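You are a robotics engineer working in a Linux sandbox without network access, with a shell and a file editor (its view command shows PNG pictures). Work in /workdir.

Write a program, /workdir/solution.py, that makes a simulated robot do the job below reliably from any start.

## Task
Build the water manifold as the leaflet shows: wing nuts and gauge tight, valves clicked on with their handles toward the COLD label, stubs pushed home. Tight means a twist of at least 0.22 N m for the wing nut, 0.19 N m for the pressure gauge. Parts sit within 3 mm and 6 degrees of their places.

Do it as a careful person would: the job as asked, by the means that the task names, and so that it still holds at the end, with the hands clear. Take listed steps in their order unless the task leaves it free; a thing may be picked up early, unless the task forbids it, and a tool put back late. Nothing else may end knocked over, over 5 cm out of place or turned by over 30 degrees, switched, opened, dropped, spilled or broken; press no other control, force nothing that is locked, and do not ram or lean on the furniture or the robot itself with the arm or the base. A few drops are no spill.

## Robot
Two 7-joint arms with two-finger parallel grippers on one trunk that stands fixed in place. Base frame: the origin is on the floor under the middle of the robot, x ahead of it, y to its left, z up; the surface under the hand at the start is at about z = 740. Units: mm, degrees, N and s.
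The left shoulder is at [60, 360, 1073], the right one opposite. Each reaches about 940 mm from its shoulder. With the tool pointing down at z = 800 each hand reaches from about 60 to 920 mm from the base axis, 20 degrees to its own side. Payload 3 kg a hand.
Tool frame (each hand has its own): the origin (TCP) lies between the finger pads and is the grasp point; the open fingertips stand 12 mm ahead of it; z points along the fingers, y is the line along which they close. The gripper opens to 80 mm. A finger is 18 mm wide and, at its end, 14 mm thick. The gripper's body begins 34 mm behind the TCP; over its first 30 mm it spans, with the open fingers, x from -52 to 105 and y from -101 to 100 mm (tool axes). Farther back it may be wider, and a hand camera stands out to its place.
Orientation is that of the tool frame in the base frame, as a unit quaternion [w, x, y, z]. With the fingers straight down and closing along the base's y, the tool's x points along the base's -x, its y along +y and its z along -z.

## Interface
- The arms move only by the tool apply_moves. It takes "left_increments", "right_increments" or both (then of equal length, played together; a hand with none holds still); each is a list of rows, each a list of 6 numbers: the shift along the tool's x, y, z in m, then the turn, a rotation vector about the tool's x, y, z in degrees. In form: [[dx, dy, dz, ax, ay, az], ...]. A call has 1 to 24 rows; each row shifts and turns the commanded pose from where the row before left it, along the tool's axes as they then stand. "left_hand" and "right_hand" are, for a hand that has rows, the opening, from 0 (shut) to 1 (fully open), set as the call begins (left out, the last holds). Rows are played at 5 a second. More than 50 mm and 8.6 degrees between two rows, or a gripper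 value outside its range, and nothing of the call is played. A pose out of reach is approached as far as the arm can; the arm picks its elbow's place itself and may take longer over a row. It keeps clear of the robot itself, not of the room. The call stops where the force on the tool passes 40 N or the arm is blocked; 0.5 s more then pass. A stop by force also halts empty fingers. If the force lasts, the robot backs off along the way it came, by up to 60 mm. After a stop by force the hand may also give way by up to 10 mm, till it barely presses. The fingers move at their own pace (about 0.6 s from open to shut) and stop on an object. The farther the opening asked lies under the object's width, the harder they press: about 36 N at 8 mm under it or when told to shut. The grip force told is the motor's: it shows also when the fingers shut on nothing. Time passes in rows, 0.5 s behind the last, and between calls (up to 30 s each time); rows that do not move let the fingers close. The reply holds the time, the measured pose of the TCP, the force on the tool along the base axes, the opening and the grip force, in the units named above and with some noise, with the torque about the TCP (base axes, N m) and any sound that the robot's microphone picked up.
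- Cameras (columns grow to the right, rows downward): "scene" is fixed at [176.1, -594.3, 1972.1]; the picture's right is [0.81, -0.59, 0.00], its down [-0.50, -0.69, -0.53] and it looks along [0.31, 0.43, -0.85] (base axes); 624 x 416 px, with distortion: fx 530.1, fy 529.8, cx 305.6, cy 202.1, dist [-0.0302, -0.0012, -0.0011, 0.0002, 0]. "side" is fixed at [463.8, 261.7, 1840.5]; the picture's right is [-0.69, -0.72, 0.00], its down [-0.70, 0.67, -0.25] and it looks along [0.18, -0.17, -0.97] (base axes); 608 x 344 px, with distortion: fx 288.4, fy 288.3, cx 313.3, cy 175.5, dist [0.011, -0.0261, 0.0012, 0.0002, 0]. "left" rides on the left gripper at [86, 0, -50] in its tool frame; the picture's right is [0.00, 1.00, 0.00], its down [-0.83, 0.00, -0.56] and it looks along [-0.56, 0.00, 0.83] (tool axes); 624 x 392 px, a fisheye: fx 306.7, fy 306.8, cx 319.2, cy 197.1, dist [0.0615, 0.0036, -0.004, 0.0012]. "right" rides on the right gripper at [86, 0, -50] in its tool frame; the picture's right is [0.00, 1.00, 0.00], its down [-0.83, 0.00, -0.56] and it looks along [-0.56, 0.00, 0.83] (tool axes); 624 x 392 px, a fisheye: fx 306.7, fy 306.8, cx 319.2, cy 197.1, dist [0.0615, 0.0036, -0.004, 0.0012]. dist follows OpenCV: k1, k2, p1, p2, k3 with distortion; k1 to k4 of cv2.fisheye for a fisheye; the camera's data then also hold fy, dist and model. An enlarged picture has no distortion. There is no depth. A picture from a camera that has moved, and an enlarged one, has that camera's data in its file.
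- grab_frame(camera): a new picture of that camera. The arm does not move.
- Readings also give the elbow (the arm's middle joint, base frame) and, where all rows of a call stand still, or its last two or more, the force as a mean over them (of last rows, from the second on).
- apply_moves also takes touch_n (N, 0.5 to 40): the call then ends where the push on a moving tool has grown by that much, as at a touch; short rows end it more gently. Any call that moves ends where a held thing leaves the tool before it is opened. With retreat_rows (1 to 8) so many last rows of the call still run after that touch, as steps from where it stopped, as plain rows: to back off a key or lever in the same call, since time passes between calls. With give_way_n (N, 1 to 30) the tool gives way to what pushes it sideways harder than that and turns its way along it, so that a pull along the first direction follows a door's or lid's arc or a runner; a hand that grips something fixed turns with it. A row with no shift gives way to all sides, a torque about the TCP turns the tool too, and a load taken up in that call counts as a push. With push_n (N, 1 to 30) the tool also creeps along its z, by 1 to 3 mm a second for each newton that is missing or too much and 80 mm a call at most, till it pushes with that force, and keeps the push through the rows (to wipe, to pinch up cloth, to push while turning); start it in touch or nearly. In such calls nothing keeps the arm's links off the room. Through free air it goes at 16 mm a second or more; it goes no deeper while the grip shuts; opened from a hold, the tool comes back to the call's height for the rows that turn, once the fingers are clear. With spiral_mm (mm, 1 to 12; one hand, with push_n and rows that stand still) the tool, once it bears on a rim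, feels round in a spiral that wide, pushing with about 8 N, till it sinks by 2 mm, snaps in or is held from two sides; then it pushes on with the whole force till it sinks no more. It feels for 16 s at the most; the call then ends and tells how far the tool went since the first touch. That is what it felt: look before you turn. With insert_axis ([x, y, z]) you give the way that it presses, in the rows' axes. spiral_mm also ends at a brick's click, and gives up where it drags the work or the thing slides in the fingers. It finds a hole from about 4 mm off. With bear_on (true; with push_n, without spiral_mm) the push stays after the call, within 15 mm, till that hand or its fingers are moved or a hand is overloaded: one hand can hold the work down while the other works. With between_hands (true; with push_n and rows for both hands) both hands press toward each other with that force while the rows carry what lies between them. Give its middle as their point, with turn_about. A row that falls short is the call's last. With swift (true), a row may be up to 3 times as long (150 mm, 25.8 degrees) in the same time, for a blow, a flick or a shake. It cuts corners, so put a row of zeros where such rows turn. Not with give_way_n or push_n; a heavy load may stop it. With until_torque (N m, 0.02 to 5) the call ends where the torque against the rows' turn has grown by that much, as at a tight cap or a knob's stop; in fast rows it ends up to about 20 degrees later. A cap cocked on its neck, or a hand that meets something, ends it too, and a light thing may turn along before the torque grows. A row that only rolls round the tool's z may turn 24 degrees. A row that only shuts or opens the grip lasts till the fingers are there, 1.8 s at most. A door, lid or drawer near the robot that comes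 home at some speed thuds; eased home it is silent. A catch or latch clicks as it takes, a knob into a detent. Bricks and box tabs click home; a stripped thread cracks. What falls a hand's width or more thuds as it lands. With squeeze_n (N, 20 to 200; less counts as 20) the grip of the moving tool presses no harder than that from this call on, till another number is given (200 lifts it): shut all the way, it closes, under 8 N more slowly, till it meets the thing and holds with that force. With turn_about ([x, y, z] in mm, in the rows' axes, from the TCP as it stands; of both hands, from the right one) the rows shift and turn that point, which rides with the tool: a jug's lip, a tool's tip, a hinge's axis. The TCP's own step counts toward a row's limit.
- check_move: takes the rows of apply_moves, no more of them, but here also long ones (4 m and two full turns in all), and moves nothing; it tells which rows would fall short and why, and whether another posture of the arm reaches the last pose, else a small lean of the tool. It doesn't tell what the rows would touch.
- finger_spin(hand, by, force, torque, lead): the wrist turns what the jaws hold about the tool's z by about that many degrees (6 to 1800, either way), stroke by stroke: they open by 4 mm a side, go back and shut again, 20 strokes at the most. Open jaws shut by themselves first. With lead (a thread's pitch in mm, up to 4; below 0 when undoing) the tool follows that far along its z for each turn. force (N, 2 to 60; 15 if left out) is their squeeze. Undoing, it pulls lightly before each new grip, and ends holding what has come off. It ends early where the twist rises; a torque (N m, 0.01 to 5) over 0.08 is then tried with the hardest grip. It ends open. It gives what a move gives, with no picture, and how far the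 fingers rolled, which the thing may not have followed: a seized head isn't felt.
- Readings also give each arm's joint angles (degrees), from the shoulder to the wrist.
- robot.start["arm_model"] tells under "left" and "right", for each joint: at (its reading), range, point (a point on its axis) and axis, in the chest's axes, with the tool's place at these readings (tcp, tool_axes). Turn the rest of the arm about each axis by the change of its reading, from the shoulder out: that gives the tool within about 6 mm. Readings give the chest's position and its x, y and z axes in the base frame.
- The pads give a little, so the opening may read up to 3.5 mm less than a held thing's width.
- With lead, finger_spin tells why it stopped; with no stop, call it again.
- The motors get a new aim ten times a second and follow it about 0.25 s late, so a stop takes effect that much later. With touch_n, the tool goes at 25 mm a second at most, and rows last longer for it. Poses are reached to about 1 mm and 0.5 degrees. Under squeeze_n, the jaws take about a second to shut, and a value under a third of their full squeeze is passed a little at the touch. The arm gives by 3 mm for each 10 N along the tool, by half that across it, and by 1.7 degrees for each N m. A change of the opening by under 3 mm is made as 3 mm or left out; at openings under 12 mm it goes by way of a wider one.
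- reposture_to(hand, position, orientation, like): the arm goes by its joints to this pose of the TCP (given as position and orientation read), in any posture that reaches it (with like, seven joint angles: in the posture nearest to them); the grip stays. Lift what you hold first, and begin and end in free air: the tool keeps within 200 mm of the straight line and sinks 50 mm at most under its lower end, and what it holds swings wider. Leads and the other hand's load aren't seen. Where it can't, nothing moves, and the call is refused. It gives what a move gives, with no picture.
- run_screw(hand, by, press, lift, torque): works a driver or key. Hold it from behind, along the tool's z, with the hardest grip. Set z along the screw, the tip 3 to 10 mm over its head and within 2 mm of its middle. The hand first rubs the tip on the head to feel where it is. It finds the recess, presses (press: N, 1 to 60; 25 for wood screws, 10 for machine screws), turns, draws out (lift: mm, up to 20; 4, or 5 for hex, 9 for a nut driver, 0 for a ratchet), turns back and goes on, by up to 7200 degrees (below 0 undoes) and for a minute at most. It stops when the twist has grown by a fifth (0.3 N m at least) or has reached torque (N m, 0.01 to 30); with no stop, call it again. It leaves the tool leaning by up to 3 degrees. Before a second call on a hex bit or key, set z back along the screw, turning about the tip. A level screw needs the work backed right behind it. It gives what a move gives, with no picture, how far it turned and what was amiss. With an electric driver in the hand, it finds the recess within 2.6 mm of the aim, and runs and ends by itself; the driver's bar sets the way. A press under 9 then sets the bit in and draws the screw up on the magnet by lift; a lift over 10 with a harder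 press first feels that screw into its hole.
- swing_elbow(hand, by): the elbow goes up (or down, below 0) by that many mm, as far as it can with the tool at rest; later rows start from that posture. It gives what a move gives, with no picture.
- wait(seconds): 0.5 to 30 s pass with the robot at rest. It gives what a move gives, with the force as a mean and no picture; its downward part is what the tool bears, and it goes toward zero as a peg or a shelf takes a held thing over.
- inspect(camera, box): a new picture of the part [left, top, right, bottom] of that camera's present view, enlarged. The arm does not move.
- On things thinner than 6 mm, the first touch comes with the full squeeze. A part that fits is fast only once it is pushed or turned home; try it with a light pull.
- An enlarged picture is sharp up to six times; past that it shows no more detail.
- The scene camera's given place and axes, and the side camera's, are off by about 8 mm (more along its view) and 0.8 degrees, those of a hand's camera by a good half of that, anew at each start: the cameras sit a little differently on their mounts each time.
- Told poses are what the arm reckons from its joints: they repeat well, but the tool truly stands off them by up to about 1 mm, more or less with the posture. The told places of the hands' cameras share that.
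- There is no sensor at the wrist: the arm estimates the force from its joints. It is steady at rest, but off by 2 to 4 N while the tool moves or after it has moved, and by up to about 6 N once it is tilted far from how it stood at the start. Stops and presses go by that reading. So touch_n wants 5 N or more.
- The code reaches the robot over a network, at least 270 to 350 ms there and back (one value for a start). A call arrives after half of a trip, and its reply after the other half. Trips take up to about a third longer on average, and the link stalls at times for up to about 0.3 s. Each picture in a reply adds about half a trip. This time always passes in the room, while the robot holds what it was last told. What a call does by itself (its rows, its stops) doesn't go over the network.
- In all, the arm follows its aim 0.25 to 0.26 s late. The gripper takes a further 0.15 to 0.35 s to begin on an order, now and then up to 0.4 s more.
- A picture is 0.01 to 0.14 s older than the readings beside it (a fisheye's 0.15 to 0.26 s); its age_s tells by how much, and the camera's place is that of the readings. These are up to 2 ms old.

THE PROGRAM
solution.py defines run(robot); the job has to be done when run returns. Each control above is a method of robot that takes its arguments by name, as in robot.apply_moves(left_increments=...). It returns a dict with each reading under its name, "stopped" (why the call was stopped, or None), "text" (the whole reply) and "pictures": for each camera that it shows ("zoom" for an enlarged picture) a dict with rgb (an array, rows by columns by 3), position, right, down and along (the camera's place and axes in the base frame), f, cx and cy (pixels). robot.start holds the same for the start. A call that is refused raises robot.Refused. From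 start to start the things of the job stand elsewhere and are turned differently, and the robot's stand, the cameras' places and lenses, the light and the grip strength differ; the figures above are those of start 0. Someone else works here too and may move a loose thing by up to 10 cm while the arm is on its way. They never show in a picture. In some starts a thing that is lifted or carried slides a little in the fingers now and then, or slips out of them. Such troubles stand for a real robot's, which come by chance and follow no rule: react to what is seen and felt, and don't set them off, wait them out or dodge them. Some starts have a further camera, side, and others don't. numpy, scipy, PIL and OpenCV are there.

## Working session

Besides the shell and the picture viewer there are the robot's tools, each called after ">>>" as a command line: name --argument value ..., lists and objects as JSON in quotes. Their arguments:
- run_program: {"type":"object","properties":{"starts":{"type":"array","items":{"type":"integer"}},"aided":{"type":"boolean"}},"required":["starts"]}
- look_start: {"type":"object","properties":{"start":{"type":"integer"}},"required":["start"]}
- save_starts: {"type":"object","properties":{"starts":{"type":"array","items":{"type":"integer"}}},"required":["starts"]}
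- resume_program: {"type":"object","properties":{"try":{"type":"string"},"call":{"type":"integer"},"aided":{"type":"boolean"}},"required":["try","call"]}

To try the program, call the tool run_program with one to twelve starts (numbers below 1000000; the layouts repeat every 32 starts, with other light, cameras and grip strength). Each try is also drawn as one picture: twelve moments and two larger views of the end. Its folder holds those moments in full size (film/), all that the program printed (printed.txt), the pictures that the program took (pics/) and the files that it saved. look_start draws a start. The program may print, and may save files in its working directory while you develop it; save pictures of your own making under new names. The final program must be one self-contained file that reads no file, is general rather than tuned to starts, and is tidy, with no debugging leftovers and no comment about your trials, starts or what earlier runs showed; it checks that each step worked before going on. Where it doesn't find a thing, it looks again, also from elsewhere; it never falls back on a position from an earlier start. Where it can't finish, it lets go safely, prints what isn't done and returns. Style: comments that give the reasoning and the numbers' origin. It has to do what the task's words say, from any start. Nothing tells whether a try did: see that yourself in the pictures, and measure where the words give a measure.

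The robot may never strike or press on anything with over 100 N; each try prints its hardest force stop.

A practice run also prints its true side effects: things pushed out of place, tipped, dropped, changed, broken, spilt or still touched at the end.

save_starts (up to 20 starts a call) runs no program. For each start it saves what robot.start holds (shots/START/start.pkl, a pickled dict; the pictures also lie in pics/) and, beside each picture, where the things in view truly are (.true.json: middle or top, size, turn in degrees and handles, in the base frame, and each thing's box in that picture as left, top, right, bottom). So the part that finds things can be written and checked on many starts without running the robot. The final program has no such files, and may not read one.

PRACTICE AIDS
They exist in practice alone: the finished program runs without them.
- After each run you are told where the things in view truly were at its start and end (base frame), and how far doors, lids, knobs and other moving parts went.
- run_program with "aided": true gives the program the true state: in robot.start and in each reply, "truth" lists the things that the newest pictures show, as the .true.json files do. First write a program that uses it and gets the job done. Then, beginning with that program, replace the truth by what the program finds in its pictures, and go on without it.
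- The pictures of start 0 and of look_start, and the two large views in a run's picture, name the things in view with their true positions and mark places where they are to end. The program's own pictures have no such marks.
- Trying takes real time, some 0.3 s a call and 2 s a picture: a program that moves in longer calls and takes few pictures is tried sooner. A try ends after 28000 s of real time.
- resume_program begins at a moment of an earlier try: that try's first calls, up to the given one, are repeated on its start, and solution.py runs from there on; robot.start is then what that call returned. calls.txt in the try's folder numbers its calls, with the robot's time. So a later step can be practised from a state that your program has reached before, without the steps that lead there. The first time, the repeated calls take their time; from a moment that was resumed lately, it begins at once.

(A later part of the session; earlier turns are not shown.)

```bash
cd /workdir; sed -n 290,560p src/j_job.py; cat src/z_dev.py
```

```text
            move = planner.plan()
            if not move:
                return None
            change = offset(planned.pick, move.pick)
            if move.arm is planned.arm and norm(change[:2]) < 15 and np.degrees(norm(change[3:])) < 25:
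                break
        else:
            self.travel(move.arm, move.pick, opening=80)
        arm = move.arm
        self.scene.failed.append(move.pick)         # till the move has been carried out
        if not arm.descend(move.pick, 5, opening=move.opening) and arm.T[2, 3] > move.pick[2, 3] + 3:
            raise Setback(f'the fingers met something at the {thing.kind.name}')
        self.grip(arm, move.width, thing)
        thing.put(move.pick @ inv(move.hold))
        arm.load, arm.hold = thing, inv(thing.T) @ arm.aim
        return move

    def drag(self, arm, thing, tool, opening, step):
        """Draws a thing along the bench, between the fingers or else under their shut tips, which
        hold better than the wood. How it has turned on the way is for a new survey to tell."""
        self.travel(arm, tool, opening=80)
        before = thing.middle
        self.see_loose(arm, thing)
        self.scene.failed.append(tool)
        arm.descend(shift(*thing.middle - before - 4 * UP * (not opening)) @ tool, 12, touch=5, opening=opening)
        if opening:
            arm.rest(opening=0)
            arm.move(step @ arm.aim, stride=5, touch_n=10)
            self.let_go(arm, opening)
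        else:
            arm.move(step @ arm.aim, stride=6, push_n=5, insert_axis=(-arm.aim[2, :3]).tolist())
        thing.put(step @ thing.T)
        self.survey()

    def grip(self, arm, width, thing, opening=0):
        arm.rest(opening=opening)
        if arm.opening > width + 2:
            arm.rest(2)
        # The pads give, so the opening reads up to 3.5 mm under the width.
        if not width - 4.5 < arm.opening < width + 2:
            raise Setback(f'the fingers did not get the {thing.kind.name}')

    def let_go(self, arm, opening=None):
        opening = min(opening or arm.opening + PLAY, 80)
        arm.rest(opening=opening)
        if arm.opening < opening - 3:
            arm.rest(3)
        arm.load = None

    def carry(self, planner, move):
        """Takes the thing over its place, or by a new plan if it has swung in the fingers."""
        arm, thing = move.arm, move.thing
        for _ in range(3):
            self.travel(arm, move.end @ arm.hold)
            self.see_load(arm, arm.picture(apply(arm.T @ inv(arm.hold), thing.shape.middle), thing.shape.radius + 25))
            if angle(arm.hold[:3, 2], move.hold[:3, 2]) < 8:
                return move
            move = planner.go_on(arm)
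            if not move:
                break
        raise Setback(f'the {thing.kind.name} has swung in the fingers')

    def set_down(self, move):
        arm, thing = move.arm, move.thing
        arm.descend(shift(z=-2) @ move.end @ arm.hold, 8)
        thing.put(arm.T @ inv(arm.hold))
        if thing.T[2, 3] > move.end[2, 3] + 6:
            raise Setback(f'the {thing.kind.name} met something on its way down')
        self.let_go(arm, move.opening)
        thing.put(move.end @ move.roll)
        thing.places.append(thing.middle)
        self.rise(arm)

    def free_hand(self, arm):
        """Leaves the hand empty and clear; what it still holds is set down on the bench."""
        thing = arm.load
        if thing:
            arm.rest(3)
        if thing and arm.opening > 3:
            self.rise(arm)
            thing.put(arm.aim @ inv(arm.hold))
            aside = Planner(self.scene, [arm], thing).go_on(arm)
            if aside:
                self.travel(arm, aside.end @ arm.hold)
            # It is not known how the thing hangs, so the hand feels for the bench.
            low = thing.kind.grounded(arm.aim @ inv(arm.hold), TABLE - 15)
            arm.descend(low @ arm.hold, 45)
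            thing.put(arm.T @ inv(arm.hold))
        if arm.opening < 75:
            self.let_go(arm)
        self.rise(arm)

    # Fitting

    def line_up(self, arm, seat, wide):
        """The tool's pose that seats its load, from one picture of both, so that the errors of
        the camera and of the arm cancel."""
        thing, board = arm.load, self.scene.board
        thing.put(arm.T @ inv(arm.hold))
        mouth = apply(board.T @ seat.place, [0, 0, seat.depth])
        view = arm.picture() if wide else arm.picture((mouth + thing.middle) / 2, thing.shape.radius + 30)
        self.see_load(arm, view)
        self.see_board(view, FLAT if wide else STILL)
        goal = seat.nearest(board, thing.T)
        if seat.on and not wide:
            # The part below has some play of its own.
            base, mouth = seat.on.thing, apply(goal, [0, 0, seat.depth])
            found = refined(base.copy(base.T, STILL), [view], self.scene.without(base), (2,))[1]
            goal = shift(*(apply(found.T @ inv(base.T), mouth) - mouth)[:2]) @ goal
        return goal @ arm.hold

    def insert(self, move):
        arm, seat, thing = move.arm, move.seat, move.thing
        for _ in range(3):
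            goal = self.line_up(arm, seat, wide=True)
            if norm((goal - arm.aim)[:2, 3]) < 12 and angle(goal[:3, 2], arm.aim[:3, 2]) < 10:
                break
            self.travel(arm, shift(z=seat.depth) @ goal)
        # A push fit may hold the part up soon after it has entered; all others go right down.
        entered = seat.depth - 4 if seat.push else 2.8
        arm.clicked = False
        for _ in range(3):
            if not arm.descend(shift(z=seat.depth + 7) @ goal, 0):
                raise Setback(f'the {thing.kind.name} met something over its seat')
            goal = self.line_up(arm, seat, wide=False)
            held_up = lambda: arm.T[2, 3] - goal[2, 3] > entered and arm.opening > 3
            arm.descend(shift(z=-3) @ goal, seat.depth + 7)
            if held_up() and seat.push:
                # The bevels lead it in if it is nearly there. A spiral would not notice that, and
                # would go on at the bottom of the bore, where its rubbing turns the valve.
                arm.descend(shift(z=goal[2, 3] - 3 - arm.aim[2, 3]) @ arm.aim, seat.depth + 7, touch=14)
            if held_up():
                arm.rest(push_n=12, spiral_mm=4, insert_axis=(-arm.aim[2, :3]).tolist())
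            if arm.opening < 3:
                raise Setback(f'the {thing.kind.name} slipped out of the fingers')
            if not held_up():
                break
            arm.move(shift(z=seat.depth + 7 + goal[2, 3] - arm.aim[2, 3]) @ arm.aim, stride=10)
        else:
            raise Setback(f'the {seat.name} does not go in')
        if seat.push:
            self.push(arm, 26)
            # A valve snaps on, or else is pressed afterward; a stub goes home without a sound.
            seat.fast = arm.clicked or not seat.handle
        self.let_go(arm)
        thing.put(goal @ inv(arm.hold))
        self.rise(arm)
        self.see_seated(arm, seat, thing)

    def push(self, arm, most):
        """Pushes down in two stages, or till the part clicks. Arm and pads give about 0.7 mm a newton."""
        for force in (most / 2, most):
            if not arm.clicked:
                arm.move(shift(z=-0.8 * force) @ arm.aim, stride=2, touch_n=force)

    def over_seat(self, seat, height, sweep, opening):
        """The arm, and the roll, with which an upright hand best sweeps these angles over a seat."""
        relief, options = Relief(self.scene.without(seat.thing)), []
        point = seat.thing.T[:3, 3] + height * UP
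        for arm, joint in itertools.product(self.arms, range(-140, 141, 10)):
            roll = arm.reach.middle_roll(point) + joint
            tools = shift(*point) @ turn('z', roll + np.array(sweep)) @ DOWN
            costs = (arm.reach.strain(tools, relief) + seat.blindness(self.scene.board, tools)
                     + crowding(tools, opening, relief) + self.scene.distrust(tools))
            options.append((costs.max() + arm.way(arm.aim, tools[0]) + abs(joint) / 100, arm, roll))
        cost, arm, roll = min(options, key=lambda option: option[0])
        if np.isinf(cost):
            raise Setback(f'no room for a hand over the {seat.name}')
        return arm, roll, lambda roll: shift(*seat.thing.T[:3, 3] + height * UP) @ turn('z', roll) @ DOWN

    def press(self, seat):
        """Presses a part home from above with the shut fingertips, which cannot slip as a grip does."""
        thing = seat.thing
        tip = thing.shape.corners[:, 2].max() + 12
        arm, roll, tool = self.over_seat(seat, tip, [0], 0)
        self.travel(arm, tool(roll), opening=80)
        self.see_seated(arm, seat, thing)
        arm.clicked = False
        arm.descend(shift(z=-3) @ tool(roll), 10, opening=0)
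        self.push(arm, 32)
        # That is the hardest push that such a fit needs, and the fingertips tell its height best.
        home = arm.T[2, 3] - tip - (self.scene.board.T @ seat.place)[2, 3] < 2.5
        self.rise(arm)
        self.let_go(arm, 80)
        self.see_seated(arm, seat, thing)
        seat.fast = bool(home)
        if not home:
            raise Setback(f'the {seat.name} does not go home')

    def swivel(self, seat):
        """Turns a valve on its port, by its top, so that the handle points to the COLD label. The
        fingers may turn it as they shut, or slip on it, so it is looked at while they hold it."""
        thing, width = seat.thing, 24
        # Beside the gauge the fingers have room for little more than 20 degrees.
        least, most = np.sort(np.sign(seat.askew) * np.array([-4, 18]))
        arm, roll, tool = self.over_seat(seat, 54, -np.linspace(least, most, 4), width + PLAY)
        self.travel(arm, tool(roll), opening=80)
        self.see_seated(arm, seat, thing)
        if seat.done:
            return
        before = abs(seat.askew)
        self.scene.failed.append(tool(roll))
        if not arm.descend(tool(roll), 5, opening=width + PLAY):
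            raise Setback(f'the fingers met something at the {seat.name}')
        self.grip(arm, width, thing)
        turned = 0
        for _ in range(4):
            self.see_seated(arm, seat, thing)
            step = np.clip(seat.askew, least - turned, most - turned)
            if abs(step) < 1.2:
                break
            arm.play(rolls(step, 5))
            thing.put(thing.T @ turn('z', -step))
            turned += step
        self.let_go(arm)
        self.rise(arm)
        self.see_seated(arm, seat, thing)
        if seat.done or abs(seat.askew) < before - 5:
            self.scene.failed.pop()

    def tighten(self, seat):
        """Screws the part down by half turns, clockwise from above."""
        thing, thread = seat.thing, seat.thread
        arm, middle, tool = self.over_seat(seat, thread.height, range(-105, 121, 15), thread.clear)
        # The farthest back that the hand can begin, in line with the wings.
        first = lambda: middle + 115 - (middle + 115 - heading(thing.T[:3, 0])) % (360 / len(thing.kind.twins))
        self.travel(arm, tool(first()), opening=thread.clear)
        self.see_seated(arm, seat, thing)
        roll, floor = first(), (self.scene.board.T @ seat.place)[2, 3] - thread.travel
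        self.travel(arm, tool(roll))
        if not arm.descend(tool(roll), 5):
            raise Setback(f'the fingers met something at the {seat.name}')
        for stroke in range(int(2 * thread.travel / thread.pitch) + 8):
            self.grip(arm, thread.width, thing, thread.grip)
            unloaded, held = arm.twist, None
            # The first strokes bear down a little so that the thread takes; the last ones go slowly.
            degrees = roll - (middle - 90)
            sink = thread.pitch * degrees / 360 + (stroke < 2)
            stride = 22.5 if thing.T[2, 3] - floor > 2 else 12
            if not arm.play(rolls(degrees, stride, sink), until_torque=0.37):
                # The stop lets the twist go again, and may be a false one. So it is built up anew.
                for _ in range(12):
                    if arm.twist - unloaded < 0.5:
                        arm.play(rolls(3))
                held = arm.twist
            self.let_go(arm, thread.clear)
            turned = 120 + wrap(roll - roll_of(arm.T) - 120)
            roll -= turned
            thing.put(shift(z=max(-thread.pitch * turned / 360, floor - thing.T[2, 3])) @ thing.T @ turn('z', -turned))
            # The torque reading wanders as the arm moves, but its fall at letting go is good to 0.03 N m.
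            if held is not None and held - arm.twist > thread.torque + 0.1:
                seat.fast = True
                break
            back = 180 * (roll < middle - 70)
            if not arm.play(arm.rows([tool(roll)]) + rolls(-back)):
                raise Setback(f'the fingers met something at the {seat.name}')
            roll += back
        self.rise(arm)
        self.see_seated(arm, seat, thing)
        if not seat.fast or thing.T[2, 3] - floor > 3:
            seat.fast = False
            raise Setback(f'the {seat.name} does not draw tight')


def run(robot):
    Job(robot).run()


# ---- development logging (not part of the final program) ----
import pickle,re,time,traceback,os
np.set_printoptions(precision=1,suppress=True,linewidth=200)
CAP_SETBACKS,CAP_T,RESUME=6,2400,None
KINDS={k.name:k for k in [BOARD,LEAFLET,RACK,STRAP,NUT,GAUGE,PEG_BOARD,STAND,*MANIFOLD.values(),*VALVE.values(),*STUB.values()]}
def six(A,B): return offset(A,B)*[1,1,1,57.3,57.3,57.3]
class Abort(BaseException): pass
class Proxy:
    def __init__(s,r):
        s.r,s.start,s.Refused,s.n,s.t,s.rec,s.f=r,r.start,r.Refused,0,r.start['t'],[],open('log.txt','w');s.job=None;s.cpu=time.process_time()
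    def log(s,*a): print(*a,file=s.f,flush=True)
    def __getattr__(s,name):
        def call(**k):
            cpu=time.process_time()-s.cpu;s.n+=1
            if s.t>CAP_T: raise Abort('time')
            r=getattr(s.r,name)(**k);s.t=r.get('t',s.t)
            if name=='inspect':
                s.log('#%d cpu %.1f pic %s %s'%(s.n,cpu,k['camera'],k['box']));s.rec.append((s.n,name,k,dump(s.job)))
            else:
                h=k.get('hand') or ('left' if 'left_increments' in k else 'right');rows=np.array(k.get(h+'_increments',[[0]*6]))
                odd=[p[:260] for p in r['text'].split('\n') if not re.match(r'(left|right)_|chest|t:|stops so far',p)]
                s.log(('#%d cpu %.1f t %.1f '+name*(name!='apply_moves')+'%s n%d d%.0f a%.0f')%(s.n,cpu,s.t,h[0],len(rows),1000*norm(rows[:,:3]).sum(),norm(rows[:,3:]).sum()),
                      {a.replace(h+'_',''):np.round(b,2).tolist() for a,b in k.items() if 'incr' not in a and a!='hand'} or '','p',np.array(r[h+'_position']),'F',np.array(r[h+'_wrist_force']),'Mz %.2f o %.1f'%(r[h+'_ft_torque'][2],r[h+'_opening']),
                      'q',np.round(r[h+'_joint angles']).astype(int).tolist(),*odd)
                s.rec.append((s.n,name,k,{a:b for a,b in r.items() if a!='pictures'}))
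            s.cpu=time.process_time();return r
        return call
def dump(J):
    th=J.scene.things;ix=lambda t:th.index(t) if t in th else None
    return dict(things=[(t.kind.name,t.T,t.give) for t in th],seats=[(ix(x.thing),x.fast) for x in sum(J.steps,[])],surveys=J.surveys,
                arms=[(a.mount,a.wood,a.aim,ix(a.load),a.hold,a.opening) for a in J.arms],bench=J.scene.bench and [c.cell_contents for c in J.scene.bench.__closure__ or []])
def restore(J,d):
    th=J.scene.things=[Thing(KINDS[n],T,g) for n,T,g in d['things']];J.surveys=d['surveys']
    for x,(i,fast) in zip(sum(J.steps,[]),d['seats']):
        x.fast=fast
        if i is not None: x.thing=th[i];J.scene.board.riders.append(th[i])
    for a,(a.mount,a.wood,a.aim,i,a.hold,a.opening) in zip(J.arms,d['arms']): a.load=None if i is None else th[i]
    if d['bench']:
        into,size=d['bench']
        J.scene.bench=lambda x,y,margin=0:(np.abs(apply(into,np.stack(np.broadcast_arrays(x,y,0),-1))[...,:2])<np.array(size)/2-margin).all(-1)
def run(robot):
    global refined
    if 'arm_model' not in robot.start or not robot.start.get('pictures',{}).get('left'):
        st=pickle.load(open(f'/workdir/runs/{RESUME[0]}/start.pkl','rb'));robot.start={**st,**robot.start,'pictures':st['pictures']}
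    pickle.dump(robot.start,open('start.pkl','wb'))
    R=Proxy(robot);J=R.job=Job(R);states={};quiet=[0];count=[0];brief=[]
    if RESUME and R.t>0: restore(J,pickle.load(open(f'/workdir/runs/{RESUME[0]}/rec.pkl','rb'))[1][RESUME[1]]);R.n=RESUME[1]
    plain=refined
    def refined(thing,views,others,reaches):
        T=thing.T;r=plain(thing,views,others,reaches)
        if not quiet[0]: R.log('      fit %s %s q %.2f e %.2f'%(thing.kind.name,reaches,r[0],edge_score(thing,views,others) if thing.kind is BOARD else 0),six(T@shift(*thing.shape.middle),thing.T@shift(*thing.shape.middle)))
        return r
    def name(a):
        if isinstance(a,Move): return '%s %s at %s lean %.0f/%.0f to %s %s cost %.1f'%(a.arm.name,a.thing.kind.name,a.thing.middle,lean_of(a.pick),lean_of(a.end@a.hold),a.end[:3,3],a.seat.name if a.seat else 'bench',a.cost)
        return getattr(a,'name','')
    def trace(m):
        f=getattr(J,m)
        def g(*a,**k):
            if m=='advance': states[R.n]=dump(J)
            R.log('==',m,'@%d t %.0f'%(R.n,R.t),*[name(x) for x in a]);quiet[0]+=m=='survey'
            if m in('insert','set_down','drag','swivel','tighten','press','survey'): brief.append('%s@%.0f'%(m[:3],R.t))
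            try: return f(*a,**k)
            except Setback as e:
                if not hasattr(e,'seen'):
                    e.seen=1;count[0]+=1;R.log('!! SETBACK',e);print('at call %d t %.0f'%(R.n,R.t),end=' ')
                    if count[0]>CAP_SETBACKS: raise Abort(str(e))
                raise
            except Exception as e:
                if not hasattr(e,'seen'): e.seen=1;count[0]+=1;traceback.print_exc(file=R.f)
                raise
            finally:
                quiet[0]-=m=='survey'
                if m=='survey':
                    for t in J.scene.things: R.log('   ',t.kind.name,t.middle,'tilt %.0f'%angle(t.T[:3,2],UP))
                    R.log('    missing',[k.name for k in J.scene.missing()],'mounts',[six(np.eye(4),x.mount) for x in J.arms])
        setattr(J,m,g)
    for m in('advance','survey','pick','carry','set_down','drag','swivel','insert','press','push','tighten','free_hand','see_loose','see_seated','see_load','line_up'):
        if hasattr(J,m): trace(m)
    try: experiment(J,R) if 'experiment' in globals() else J.run()
    except Abort as e: print('ABORT',e)
    except Exception: traceback.print_exc(file=R.f);print(traceback.format_exc()[-600:])
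    pickle.dump((R.rec,states),open('rec.pkl','wb'))
    print('end t %.0f calls %d setbacks %d done %d/17'%(R.t,R.n,count[0],sum(x.done for x in sum(J.steps,[]))))
```

```bash
cd /workdir; cat src/d_vision.py
```

```text
# ---------------------------------------------------------------------------------------------
# Seeing: a coarse search by colour, then a fit of the shape's edges to the pictures
# ---------------------------------------------------------------------------------------------

# The hand camera's nominal place in the tool frame.
CAMERA = pose(np.transpose([[0, 1, 0], [-0.827, 0, -0.5622], [-0.5622, 0, 0.827]]), [86.3, 0, -51])


def tints(rgb):
    """Red over green, green over blue and brightness, as logarithms: light only adds to them."""
    logs = np.log(cv2.GaussianBlur(rgb.astype(np.float32), (0, 0), 0.8) + 8)
    return logs[..., 0] - logs[..., 1], logs[..., 1] - logs[..., 2], logs.mean(2)


def sample(image, uv):
    uv = uv.astype(np.float32)
    return cv2.remap(image, uv[..., 0], uv[..., 1], cv2.INTER_LINEAR)


class View:
    """One enlarged picture of a hand camera; these have no distortion."""

    def __init__(self, picture, arm):
        self.arm = arm
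        self.told = pose(np.transpose([picture['right'], picture['down'], picture['along']]),
                         picture['position'])
        self.f, self.centre = picture['f'], np.array([picture['cx'], picture['cy']])
        self.slack = np.zeros(3)        # how far the arm truly stood off its told pose
        self.rgb = picture['rgb']
        smooth = cv2.GaussianBlur(self.rgb.astype(np.float32), (0, 0), 0.9)
        slopes = [cv2.Sobel(smooth, -1, *d) / 8 for d in ((1, 0), (0, 1))]
        self.opening = arm.opening
        self.cover_fingers()
        # A survey holds ten views at once, so these are kept as small integers.
        self.maps = np.uint8(255 * self._classify(slopes) + 0.5)
        self.slopes = [np.int16(256 * slope) for slope in slopes]

    def share(self, colour, uv):
        return sample(self.maps[colour], uv) / 255

    def cover_fingers(self):
        self.free = np.zeros(self.rgb.shape[:2], np.float32)
        self.free[3:-3, 3:-3] = 1
        for corners in finger_corners(self.opening):
            self.paint(self.free, apply(self.tool, corners), 0, int(1.5 + self.f / 60))

    @property
    def camera(self):
        return shift(*self.slack) @ self.told @ self.arm.mount

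    @property
    def tool(self):
        return shift(*self.slack) @ self.told @ inv(CAMERA)

    def _classify(self, slopes):
        """How much each pixel looks like each colour. The bench's wood is the reference, which
        takes out the camera's cast and exposure; the ramps lie midway between the colours."""
        red, yellow, light = tints(self.rgb)
        if self.arm.wood is None:
            self.arm.wood = np.median(red[self.free > 0]), np.median(yellow[self.free > 0])
        red, yellow = red - self.arm.wood[0], yellow - self.arm.wood[1]
        woody = (np.abs(red) < 0.07) & (np.abs(yellow) < 0.12) & (light > 4.2)
        light = light - (np.median(light[woody]) if woody.sum() > 2000 else 5.05)
        maps = np.zeros((SEAM + 1,) + light.shape, np.float32)
        maps[RED] = ramp(red, 0.3, 0.55)
        maps[BLUE] = ramp(-yellow, 0.33, 0.5) * ramp(-red, 0.1, 0.25)
        maps[BRASS] = ramp(yellow + 0.55 * np.maximum(light, -1.1), 0.15, 0.4) * (1 - maps[RED])
        plain = 1 - maps[[RED, BLUE, BRASS]].max(0)
        maps[BLACK] = ramp(-light - 0.7 * np.maximum(yellow, -0.2), 0.55, 0.85) * plain
        maps[BLACK] *= 1 - ramp(yellow + 0.5 * light, -0.35, -0.15)
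        # Wood grows more colourful in the shade, so there a smaller lack of colour means grey.
        maps[GREY] = ramp(-red - yellow - 0.22 * np.clip(light, -0.8, 0), 0.1, 0.2) * plain * (1 - maps[BLACK])
        maps[WOOD] = plain * (1 - maps[BLACK]) * (1 - maps[GREY])
        # Wood on wood shows only by a seam of shadow.
        steep = np.hypot(*[np.abs(s).mean(2) for s in slopes])
        pure = cv2.erode(plain * (1 - maps[GREY]), np.ones((5, 5)))
        maps[SEAM] = cv2.GaussianBlur(cv2.dilate(ramp(steep, 3, 10) * pure, np.ones((3, 3))), (0, 0), 1)
        return maps

    def project(self, points):
        local = apply(inv(self.camera), points)
        depth = np.maximum(local[..., 2], 1)
        return self.f * local[..., :2] / depth[..., None] + self.centre, depth

    def paint(self, image, corners, value, grow=0):
        uv = np.clip(self.project(corners)[0], -9000, 9000).round().astype(np.int32)
        rim = cv2.convexHull(uv)
        cv2.fillConvexPoly(image, rim, value)
        if grow:
            cv2.polylines(image, [rim], True, value, 2 * grow + 1)

    def shows(self, point, radius=0):
        uv, depth = self.project(point)
        margin = radius * self.f / depth
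        return depth > 30 and (uv > -margin).all() and (uv < self.rgb.shape[1::-1] + margin).all()


def sight_fingers(views):
    """A first measure of where a camera sits, good to 1 mm: the two black patches that stay put
    in like views from several places are the open fingertips."""
    view = views[0]
    dark = np.uint8(np.median([v.maps[BLACK] for v in views], 0) > 127)
    dark = cv2.morphologyEx(dark, cv2.MORPH_OPEN, np.ones((9, 9)))
    _, _, sizes, middles = cv2.connectedComponentsWithStats(dark)
    middles = middles[1 + np.argsort(-sizes[1:, cv2.CC_STAT_AREA])[:2]]
    rays = np.c_[(middles[np.argsort(middles[:, 0])] - view.centre) / view.f, np.ones(len(middles))]
    tips = apply(inv(CAMERA), [[-1.6, -46, 2.3], [-1.6, 46, 2.3]])
    if len(rays) == 2:
        place = tips.mean(0) - rays.mean(0) * norm(tips[1] - tips[0]) / norm(rays[1] - rays[0])
        if norm(place) < 25:
            view.arm.mount = shift(*place)
    for view in views:
        view.cover_fingers()


def in_sight(points, thing, view, others):
    """Which points of a thing are in the picture, hidden by no finger, no other thing and not by itself."""
    eye = view.camera[:3, 3]
    spread = lambda t: np.degrees(np.arcsin(min(1, t.shape.radius / norm(t.middle - eye))))
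    seen = sample(view.free, view.project(points)[0][None])[0] > 0.99
    for other in dict.fromkeys([thing, *others]):
        if angle(other.middle - eye, thing.middle - eye) < spread(other) + spread(thing):
            into, swell = inv(other.T), -0.2 if other is thing else 0.3
            seen[seen] = ~other.shape.hides(apply(into, points[seen]), apply(into, eye), swell)
    return seen


class EdgeSearch:
    """The edges of the picture that lie across a thing's outline, within reach mm of it.
    J tells how the outline moves in the picture as the thing shifts, and turns about the pivot."""

    def __init__(self, thing, view, others, reach, pivot):
        shape, camera = thing.shape, view.camera
        seen, rim = shape.outline(apply(inv(thing.T), camera[:3, 3]))
        points = apply(thing.T, shape.edge[seen])
        uv, depth = view.project(points)
        keep = in_sight(points, thing, view, others) if len(seen) else np.zeros(0, bool)
        self.count = keep.sum()
        if not self.count:
            return
        seen, rim, points, uv, depth = seen[keep], rim[keep], points[keep], uv[keep], depth[keep]
        R = thing.T[:3, :3]
        along = view.project(points + shape.tangent[seen] @ R.T)[0] - uv
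        across = unit(along)[:, ::-1] * [1, -1]
        outward = view.project(points + (shape.side_a + shape.side_b)[seen] @ R.T)[0] - uv
        across *= np.where((outward * across).sum(1) < 0, -1, 1)[:, None]
        self.scale = view.f / np.median(depth)
        # Each sample counts by the length of edge that it stands for.
        self.weight = np.minimum(norm(along) * shape.length[seen] / 4, 1.5)
        self.points = points
        # The shift of an edge in the picture for a shift of its point in the room.
        self.rate = np.c_[across * view.f, -((uv - view.centre) * across).sum(1)] / depth[:, None]
        self.rate = self.rate @ camera[:3, :3].T

        self.span = int(max(reach * self.scale, 3)) + 2
        steps = np.arange(-self.span, self.span + 1)
        line = uv[:, None] + steps[:, None] * across[:, None]
        gx, gy = (sample(s, line) / np.float32(256) for s in view.slopes)
        nx, ny = across.T[:, :, None, None]
        steep = norm(gx * nx + gy * ny)
        left, mid, right = steep[:, :-2], steep[:, 1:-1], steep[:, 2:]
        strength = np.maximum(mid - norm(gx * ny - gy * nx)[:, 1:-1] - 1, 0)
        strength *= (mid >= left) & (mid > right) & (sample(view.free, line)[:, 1:-1] > 0.99)
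        where = steps[1:-1] + 0.5 * (left - right) / np.minimum(left - 2 * mid + right, -1e-6)
        merit = strength / (strength + 4)
        # On a rim the true edge has the piece's own colour inside and another outside.
        # A search that reaches far would meet too many other edges, so it takes only these.
        colours, doubt = shape.edge_colour[seen], 0.45 * (reach < 9)
        belief = np.full_like(merit, float(reach < 9))
        for colour in set(colours[rim]) - {WOOD, UNSURE}:
            rows = rim & (colours == colour)
            out = 2 * across[rows, None]
            inner, outer = (view.share(colour, line[rows, 1:-1] + s) for s in (-out, out))
            belief[rows] = doubt + (1 - doubt) * ramp(inner - outer, 0, 0.5)
        merit *= belief
        best = np.argsort(-merit, 1)[:, :5]
        self.where, self.merit, strength = (np.take_along_axis(a, best, 1) for a in (where, merit, strength))
        self.strong = strength / (strength + 1.5)
        self.J = np.c_[self.rate, np.cross(points - pivot, self.rate)]

    def match(self, moved, width):
        """For each sample, once moved by so many pixels: its edge, and how much to trust it."""
        trust = self.merit / (1 + ((self.where - moved[..., None]) / width) ** 2) ** 2
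        best = trust.argmax(-1)
        return self.where[np.arange(self.count), best], trust.max(-1) * self.weight

    def support(self):
        """How much of the outline lies on an edge, and how much outline there is."""
        near = np.exp(-(self.where / (0.9 + 0.25 * self.scale)) ** 2)
        return ((self.strong * near).max(1) * self.weight).sum(), self.weight.sum()


def searches_for(thing, views, others, reach):
    parts = [thing, *thing.riders]
    found = [(view, EdgeSearch(part, view, [*parts, *others], reach, thing.middle))
             for part in parts for view in views if view.shows(part.middle, part.shape.radius)]
    return [(view, s) for view, s in found if s.count]


def snap(thing, views, others, reach):
    """Moves the thing to the best of many short fits. One alone may catch on a parallel edge."""
    searches = [s for _, s in searches_for(thing, views, others, reach)]
    # The starts are spread so that the outline moves by about half the reach in each of them.
    motion = np.vstack([s.J / s.scale for s in searches] + [np.zeros((1, 6))])
    narrowness = np.diag(thing.give ** -2) + motion.T @ motion / len(motion) / (reach / 3) ** 2
    steps = np.random.default_rng(0).normal(size=(40, 6)) @ np.linalg.inv(np.linalg.cholesky(narrowness))
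    steps *= np.linspace(0, 1.2, 40)[:, None]
    for narrowing in (0.3, 0.3, 0.2, 0.2, 0.12, 0.12, 0.06):
        H, g = np.tile(np.diag(thing.give ** -2), (len(steps), 1, 1)), np.zeros_like(steps)
        score = -((steps / thing.give) ** 2).sum(1) / 2
        for s in searches:
            width = max(narrowing * reach * s.scale, 1.5)
            target, trust = s.match(steps @ s.J.T, width)
            weighted = s.J.T * trust[:, None] / max(1.5, width / 2) ** 2
            H += weighted @ s.J
            g += (weighted @ target[..., None])[..., 0]
            score += trust.sum(1)
        steps = np.linalg.solve(H, g[..., None])[..., 0]
    thing.budge(steps[score.argmax()])


def fit(things, views, others=(), reaches=(2, 1), slack=0.5, calibrate=False):
    """Moves the things till their outlines lie on the edges in all views (Gauss-Newton).

    A thing's give says how far it may leave its pose. Each view may be off by slack mm, the arm's
    own error; with calibrate, the cameras' mounts are found as well."""
    arms = list(dict.fromkeys(view.arm for view in views)) if calibrate else []
    slacks, mounts = 6 * len(things), 6 * len(things) + 3 * len(views)
    prior = np.concatenate([thing.give for thing in things] + [np.full(3 * len(views), slack)]
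                           + [[1, 1, 1, 0.01, 0.01, 0.01]] * len(arms)) ** -2.0
    drift = np.zeros(len(prior))
    drift[slacks:mounts] = np.ravel([view.slack for view in views])
    for reach in reaches:
        terms = []
        for i, thing in enumerate(things):
            for view, s in searches_for(thing, views, [*things, *others], reach):
                index = [6 * i + np.arange(6), slacks + 3 * views.index(view) + np.arange(3)]
                J = [s.J, -s.rate]
                if calibrate:
                    index.append(mounts + 6 * arms.index(view.arm) + np.arange(6))
                    lever = np.cross(s.points - view.camera[:3, 3], s.rate)
                    J += [-s.rate @ view.told[:3, :3], -lever @ view.told[:3, :3]]
                terms.append((s, np.concatenate(index), np.hstack(J)))
        step = np.zeros(len(prior))
        for narrowing in (0.6, 0.6, 0.45, 0.45, 0.3, 0.3):
            H, g = np.diag(prior), -prior * drift
            for s, index, J in terms:
                width = max(narrowing * reach * s.scale, 1.3)
                target, trust = s.match(J @ step[index], width)
                # Neighbouring samples share their errors, so each counts as 1.5 px uncertain.
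                weighted = J.T * trust / max(1.5, width / 2) ** 2
                H[np.ix_(index, index)] += weighted @ J
                g[index] += weighted @ target
            step = np.linalg.solve(H, g)
        drift += step
        for i, thing in enumerate(things):
            thing.budge(step[6 * i:6 * i + 6])
        for j, view in enumerate(views):
            view.slack = view.slack + step[slacks + 3 * j:slacks + 3 * j + 3]
        for k, arm in enumerate(arms):
            arm.mount = nudge(arm.mount, step[mounts + 6 * k:mounts + 6 * k + 6])


def edge_score(thing, views, others=()):
    """The share of the thing's visible outline that lies on edges in the pictures."""
    hit, length = sum((s.support() for _, s in searches_for(thing, views, others, 0.5)), np.array([0, 10]))
    return hit / length
```

```bash
cd /workdir; cat src/f_search.py
```

```text
# ---------------------------------------------------------------------------------------------
# Finding things whose place is not known
# ---------------------------------------------------------------------------------------------

CELL, LAYER, LAYERS = 5, 8, 13
# The quality of a fit: a true one mostly lies above GOOD, and seldom below FAIR; a false one below POOR.
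GOOD, FAIR, POOR = 0.42, 0.3, 0.19
# The same for the edges alone, where a picture shows too little of a thing to judge its colours.
SHARP, BLUNT = 0.5, 0.35


class Evidence:
    """A grid over the bench that holds, for each colour, the share of views that see it there.
    On a real surface all views agree. What the known things account for is left out."""

    x, y = np.arange(250, 1200, CELL), np.arange(-750, 750, CELL)

    def __init__(self, views, known):
        self.share = np.zeros((SEAM + 1, LAYERS, len(self.x), len(self.y)), np.float32)
        weights = np.full(self.share.shape[1:], 0.02, np.float32)
        for view in views:
            maps = view.maps / np.float32(255)
            for thing in known:
                if view.shows(thing.middle, thing.shape.radius):
                    for corners, colour in thing.shape.pieces:
                        # Something may lie on a thing, but the leaflet is printed in all colours.
                        for c in range(SEAM + 1) if thing.kind is LEAFLET else {colour, WOOD, SEAM} - {UNSURE}:
                            view.paint(maps[c], apply(thing.T, corners), int(c == WOOD), 3)
            blur = CELL / 3 * view.f / (view.camera[2, 3] - TABLE)
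            maps = [cv2.GaussianBlur(m, (0, 0), blur) for m in maps]
            for k in range(LAYERS):
                points = np.stack(np.broadcast_arrays(self.x[:, None], self.y, TABLE + LAYER * k), -1)
                uv, _ = view.project(points)
                weight = sample(view.free, uv) * unit(view.camera[:3, 3] - points)[..., 2] ** 2
                weights[k] += weight
                for c, m in enumerate(maps):
                    self.share[c, k] += weight * sample(m, uv)
        self.share /= weights

    def sweep(self, kind, bench, perches=()):
        """For each place on the bench where the colours bear a kind of thing out, the likeliest
        place first, a few clearly different poses. perches: further heights at which a part may lie."""
        pad = int(kind.shape.radius / CELL) + 6
        share = np.pad(self.share * bench(self.x[:, None], self.y), ((0, 0), (0, 0), (pad, pad), (pad, pad)))
        nx, ny = self.share.shape[2:]

        def agreement(T, colour, points):
            total = np.zeros((nx, ny), np.float32)
            for i, j, k in (apply(T, points) / [CELL, CELL, LAYER]).round().astype(int) + [pad, pad, 0]:
                total += share[colour, min(k, LAYERS - 1), i:i + nx, j:j + ny]
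            return total / len(points)

        step = min(15, np.degrees(1.6 * CELL / kind.shape.radius))
        poses, scores, lifts = [], [], kind.lifts + perches * bool(kind.pinches)
        best = np.zeros((nx, ny), np.float32)
        for rest in kind.rests + kind.leans:
            groups, ring = probes(kind.shape, rest)
            yaws = np.arange(0, 360 / len(kind.twins) if abs(rest[2, 2]) > 0.99 else 360, step)
            # The leaflet stands facing its reader.
            for lift, yaw in itertools.product(lifts, range(-30, 31, 2) if kind is LEAFLET else yaws):
                T = shift(z=lift) @ turn('z', yaw)
                poses.append(T @ rest)
                inside = np.prod([agreement(T, *group) for group in groups], 0) ** (1 / len(groups))
                around = 1 - agreement(T, SEAM, ring) if groups[0][0] == SEAM else agreement(T, WOOD, ring)
                score = np.clip(inside * around, 0, 1)
                best = np.maximum(best, score)
                scores.append(np.uint8(255 * score))
        peaks = np.argwhere((best == cv2.dilate(best, np.ones((7, 7)))) & (best > 0.1))
        for i, j in sorted(peaks, key=lambda peak: -best[tuple(peak)]):
            rows, columns = slice(max(i - 2, 0), i + 3), slice(max(j - 2, 0), j + 3)
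            near = np.array([score[rows, columns] for score in scores]) / 255
            a, b = np.unravel_index(near.reshape(len(near), -1).argmax(1), near.shape[1:])
            starts = shift(self.x[rows][a], self.y[columns][b], TABLE) @ np.array(poses)
            yield distinct(kind, starts, near.max((1, 2)))

    def bench(self):
        """A test of whether places lie on the bench: the least rectangle round the largest
        stretch of wood. The floor beyond it is grey, like the straps and nuts."""
        wood = cv2.morphologyEx(np.uint8(self.share[WOOD, 0] > 0.7), cv2.MORPH_OPEN, np.ones((9, 9)))
        _, labels, sizes, _ = cv2.connectedComponentsWithStats(wood)
        i, j = np.nonzero(labels == 1 + sizes[1:, cv2.CC_STAT_AREA].argmax())
        middle, size, slant = cv2.minAreaRect(np.float32(np.c_[self.x[i], self.y[j]]))
        into = inv(shift(*middle) @ turn('z', slant))

        def on_bench(x, y, margin=0):
            points = apply(into, np.stack(np.broadcast_arrays(x, y, 0), -1))
            return (np.abs(points[..., :2]) < np.array(size) / 2 - margin).all(-1)
        return on_bench


def probes(shape, rest):
    """For each colour, points at which a resting shape shows it from above; and a ring round the
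    shape that must be clear. A thing of bare wood shows only by its edges."""
    sky = rest[2, :3] * 1e4
    points = apply(rest, shape.skin - 1.5 * shape.normal)
    seen = (shape.normal @ rest[2, :3] > -0.1) & ~shape.hides(shape.skin + 0.5 * shape.normal, sky)
    seen &= points[:, 2] < LAYER * LAYERS
    colours = [c for c in range(BRASS, SEAM) if (seen & (shape.colour == c)).sum() > 8]
    groups = [(c, points[seen & (shape.colour == c)][:60 // len(colours)]) for c in colours]
    if not groups:
        edge = shape.edge[shape.outline(sky)[0]]
        edge = apply(rest, edge[~shape.hides(edge, sky)])
        groups = [(SEAM, edge[::1 + len(edge) // 100])]
    rim = apply(rest, shape.corners)[:, None, :2] + lathe((7 if colours else 15, 0), sides=8)[:, :2]
    hull = ConvexHull(rim.reshape(-1, 2))
    rim = hull.points[np.r_[hull.vertices, hull.vertices[0]]]
    along = np.r_[0, np.cumsum(norm(np.diff(rim, axis=0)))]
    ring = np.transpose([np.interp(np.arange(30) / 30 * along[-1], along, c) for c in rim.T])
    inner = np.vstack([points for _, points in groups])
    gap, nearest = cKDTree(inner[:, :2]).query(ring)
    return groups, np.c_[ring, inner[nearest, 2]][gap < 45]


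def distinct(kind, poses, scores):
    """The best few poses; each that is taken counts against those that lie as it does."""
    marks = apply(poses[:, None] @ kind.twins, kind.shape.skin[:30])
    kept, worth = [], scores.copy()
    while len(kept) < 4 and worth.max() > 0.5 * scores.max():
        k = worth.argmax()
        kept.append(poses[k])
        worth[norm(poses[:, 2, :3] - poses[k, 2, :3]) < 0.1] *= 0.75
        worth[norm(marks - marks[k, 0]).max(2).min(1) < 12] = 0
    return kept


def likeness(thing, views, others=()):
    """The share of the thing's visible skin that has the right colour in the pictures."""
    shape, shares = thing.shape, []
    for colour in set(shape.colour) - {UNSURE}:
        chosen = np.flatnonzero(shape.colour == colour)[:120]
        points, right, total = apply(thing.T, shape.skin[chosen]), 0, 0
        for view in views:
            if view.shows(thing.middle, shape.radius):
                eye, uv = view.camera[:3, 3], view.project(points)[0][None]
                weight = (unit(eye - points) * (shape.normal[chosen] @ thing.T[:3, :3].T)).sum(1)
                weight = np.maximum(weight, 0) * in_sight(points, thing, view, [*thing.riders, *others])
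                right, total = right + weight @ view.share(colour, uv)[0], total + weight.sum()
        # A pose gains nothing by hiding a colour that the pictures do not show.
        shares.append((right + 0.4) / (total + 2))
    return np.prod(shares) ** (1 / len(shares))


def quality(thing, views, others):
    return edge_score(thing, views, others) * likeness(thing, views, others) ** 0.5


def levelled(thing):
    """The pose of the plain rest that the thing is closest to, if it is close to any."""
    kind, level = thing.kind, Thing(thing.kind, thing.T)
    spin = kind.righting(thing.T)
    level.budge(np.r_[0, 0, 0, spin])
    T = min((kind.grounded(level.T, TABLE + lift) for lift in kind.lifts),
            key=lambda T: abs(T[2, 3] - level.T[2, 3]))
    if np.degrees(norm(spin)) < (12 if kind.round else 40) and level.T[2, 3] - T[2, 3] < 8:
        return T


def gap_to(thing, others, inset=0):
    """How far points on or under the thing's skin are from the nearest of the others."""
    points = apply(thing.T, (thing.shape.skin - inset * thing.shape.normal)[:300])
    return np.min([np.full(len(points), 50)] + [
        other.shape.distance(apply(inv(other.T), points)) for other in others
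        if norm(other.middle - thing.middle) < other.shape.radius + thing.shape.radius + 10], 0)


def refined(thing, views, others, reaches):
    for reach in reaches:
        snap(thing, views, others, reach)
    fit([thing], views, others, (1.5,), slack=0.001)
    return quality(thing, views, others), thing


def best_of(fits, doubted=None, doubt=0):
    return max(fits, key=lambda found: found[0] - doubt * (found[1] is doubted))


def settle(like, starts, views, others):
    """The quality of the best fit from these starting poses, and a copy of the thing at that fit."""
    give = LOOSE if like.kind.pinches else FLAT
    fits = []
    for T in starts:
        fits.append(refined(like.copy(T, give), views, others, (10, 5)))
        if fits[-1][0] > GOOD:
            break
    score, thing = best_of(fits)
    if score < POOR or give is FLAT:
        return score, thing
    score, thing = best_of([(score, thing)] + [refined(like.copy(thing.T @ double, give), views, others, (6, 3))
                                               for double in like.kind.doubles])
    # Height and lean are what pictures from above tell worst, so a plain rest is preferred,
    # the more so with nothing near to lean on, or if the fit has sunk into the bench.
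    rests = [T for T in (levelled(thing), levelled(Thing(like.kind, starts[0]))) if T is not None]
    flats = [refined(like.copy(T, FLAT), views, others, (6, 3)) for T in rests]
    sunk = apply(thing.T, thing.shape.corners)[:, 2].min() < TABLE - 3
    doubt = 0.3 if sunk else 0.15 if gap_to(thing, others).min() > 4 else 0.04
    return best_of([(score, thing)] + flats, thing, doubt)


def candidates(kind, count, places, views, known):
    """Fits of a kind of thing at the places of a sweep, till count of them are good."""
    found = []
    for starts in itertools.islice(places, count + 3):
        others = known + [thing for score, thing in found if score > GOOD]
        found.append(settle(Thing(kind, starts[0]), starts, views, others))
        if sum(score > GOOD for score, _ in found) == count:
            break
    return found


def shifted(thing, views):
    """Poses within 110 mm at which the colours best bear out a thing and its riders."""
    parts, marks = [thing, *thing.riders], []
    for part in parts:
        points = apply(part.T, part.shape.skin + part.shape.normal)
        bare = (part.shape.normal @ part.T[2, :3] > 0.5) & np.isin(part.shape.colour, [RED, BLUE, BLACK, GREY])
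        for other in parts:
            bare[bare] = ~other.shape.hides(apply(inv(other.T), points[bare]), other.T[2, :3] * 1e4)
        marks.append(np.c_[points, part.shape.colour][bare][:40])
    marks = np.vstack(marks)
    x, y, yaw = np.reshape(np.meshgrid(range(-110, 111, 7), range(-110, 111, 7), range(-40, 41, 4)), (3, -1))
    moves = shift(x, y) @ shift(*thing.middle) @ turn('z', yaw) @ shift(*-thing.middle)
    scores = np.zeros(len(moves))
    for colour in set(marks[:, 3]):
        points = apply(moves, marks[marks[:, 3] == colour, :3][::3])
        scores += sum(view.share(int(colour), view.project(points)[0]).mean(1) for view in views) ** 0.5
    return distinct(thing.kind, moves @ thing.T, scores)


def rack_under(stubs):
    """The rack is as good as invisible, but the stubs stand along its middle from end to end."""
    a, b = max(itertools.combinations([stub.middle for stub in stubs], 2), key=lambda ends: norm(ends[0] - ends[1]))
    return Thing(RACK, shift(*(a + b)[:2] / 2, TABLE) @ turn('z', heading(a - b)), FLAT)


class Scene:
    """All that is known to be on the bench."""

    # Large and colourful things come first: once known, they no longer pass for the plainer ones.
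    ORDER = [[BOARD, *MANIFOLD.values(), LEAFLET], [PEG_BOARD, STAND, *STUB.values()],
             [*VALVE.values(), STRAP, GAUGE], [NUT]]

    def __init__(self):
        self.things, self.bench = [], None
        self.failed = []        # the tool's poses at grips that led to nothing

    def begin(self, views):
        """From the first views, by which the cameras' mounts are measured too."""
        evidence = Evidence(views, [])
        self.bench = evidence.bench()
        marks = [Thing(kind, starts[0], FLAT) for kind in (BOARD, *MANIFOLD.values())
                 for starts in itertools.islice(evidence.sweep(kind, self.bench), 1)]
        fit(marks, views, reaches=(12, 9, 5, 3), calibrate=True)
        self.search(views)
        rough = self.of(LEAFLET, RACK)
        fit(self.without(*rough), views, rough, (3, 2, 1), calibrate=True)

    def update(self, views):
        """Forgets what is no longer where it was, and looks for it anew."""
        if self.of(BOARD):
            self.follow_board(views)
        for thing in self.loose() + self.of(PEG_BOARD, STAND):
            score, found = settle(thing, [thing.T], views, self.without(thing))
            thing.put(found.T)
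            if score < GOOD:
                self.things.remove(thing)
        # What has been dropped may lie on the board, on the rack or on a manifold.
        self.search(views, (18, 26, 52))

    def follow(self, thing, view):
        """Fits a loose thing to a close view, in which it may have rolled away; False if it is not
        seen. A search in one picture is easily misled, so its find has to be good; a poor fit will
        do only just where the thing was expected."""
        others = self.without(thing)
        score, found = settle(thing, [thing.T], [view], others)
        if score < GOOD:
            fits = candidates(thing.kind, 1, Evidence([view], others).sweep(thing.kind, self.bench), [view], others)
            score, found = best_of([(score, found)] + [each for each in fits if each[0] > GOOD])
        expected = norm(found.middle - thing.middle) < 3 and angle(found.T[:3, 2], thing.T[:3, 2]) < 6
        if score < (POOR if expected else FAIR):
            return False
        thing.put(found.T)
        return True

    def follow_board(self, views, give=FLAT):
        """Fits the board and all that is on it to the views; False if it is not seen."""
        board = self.board
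        others = self.without(board, *board.riders)
        level = shift(*board.T[:2, 3], TABLE) @ turn('z', heading(board.T[:3, 0]))
        found = refined(board.copy(level, give), views, others, (6, 3) if give is FLAT else (3,))[1]
        if edge_score(found, views, others) < SHARP and give is FLAT:
            found = best_of([refined(board.copy(T, FLAT), views, others, (10, 5))
                             for T in [found.T, *shifted(board, views)]])[1]
        if edge_score(found, views, others) < BLUNT:
            return False
        board.put(found.T)
        return True

    @property
    def board(self):
        return self.of(BOARD)[0]

    def loose(self):
        fitted = [rider for thing in self.things for rider in thing.riders]
        return [thing for thing in self.without(*fitted) if thing.kind.pinches]

    def of(self, *kinds):
        return [thing for thing in self.things if thing.kind in kinds]

    def without(self, *things):
        return [thing for thing in self.things if thing not in things]

    def distrust(self, tools):
        """The cost of tool poses like one that has failed; after two failures it is endless."""
        failures = sum(norm((tools - failed)[:, :3] * [30, 30, 30, 1]).max(1) < 12 for failed in self.failed)
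        return np.where(failures < 2, 3 * failures, np.inf)

    def missing(self):
        return [kind for kinds in self.ORDER for kind in kinds if len(self.of(kind)) < kind.count]

    def search(self, views, perches=()):
        """Looks for whatever is missing."""
        for kinds in self.ORDER:
            kinds = [kind for kind in kinds if kind in self.missing()]
            evidence = Evidence(views, self.things) if kinds else None
            found = []
            for kind in kinds:
                places = evidence.sweep(kind, self.bench, perches)
                found += candidates(kind, kind.count - len(self.of(kind)), places, views, self.things)
            for score, thing in sorted(found, key=lambda found: -found[0]):
                # The leaflet's print spoils its score, but nothing else is like it.
                believed = score > POOR or thing.kind is LEAFLET
                apart = (gap_to(thing, self.without(*self.of(RACK)), 2) < 0).mean() < 0.2
                if believed and apart and thing.kind in self.missing():
                    self.things.append(thing)
        racked = [stub for stub in self.of(*STUB.values()) if 45 < stub.middle[2] - TABLE < 62]
        if len(racked) == 5:
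            self.things = self.without(*self.of(RACK)) + [rack_under(racked)]
```

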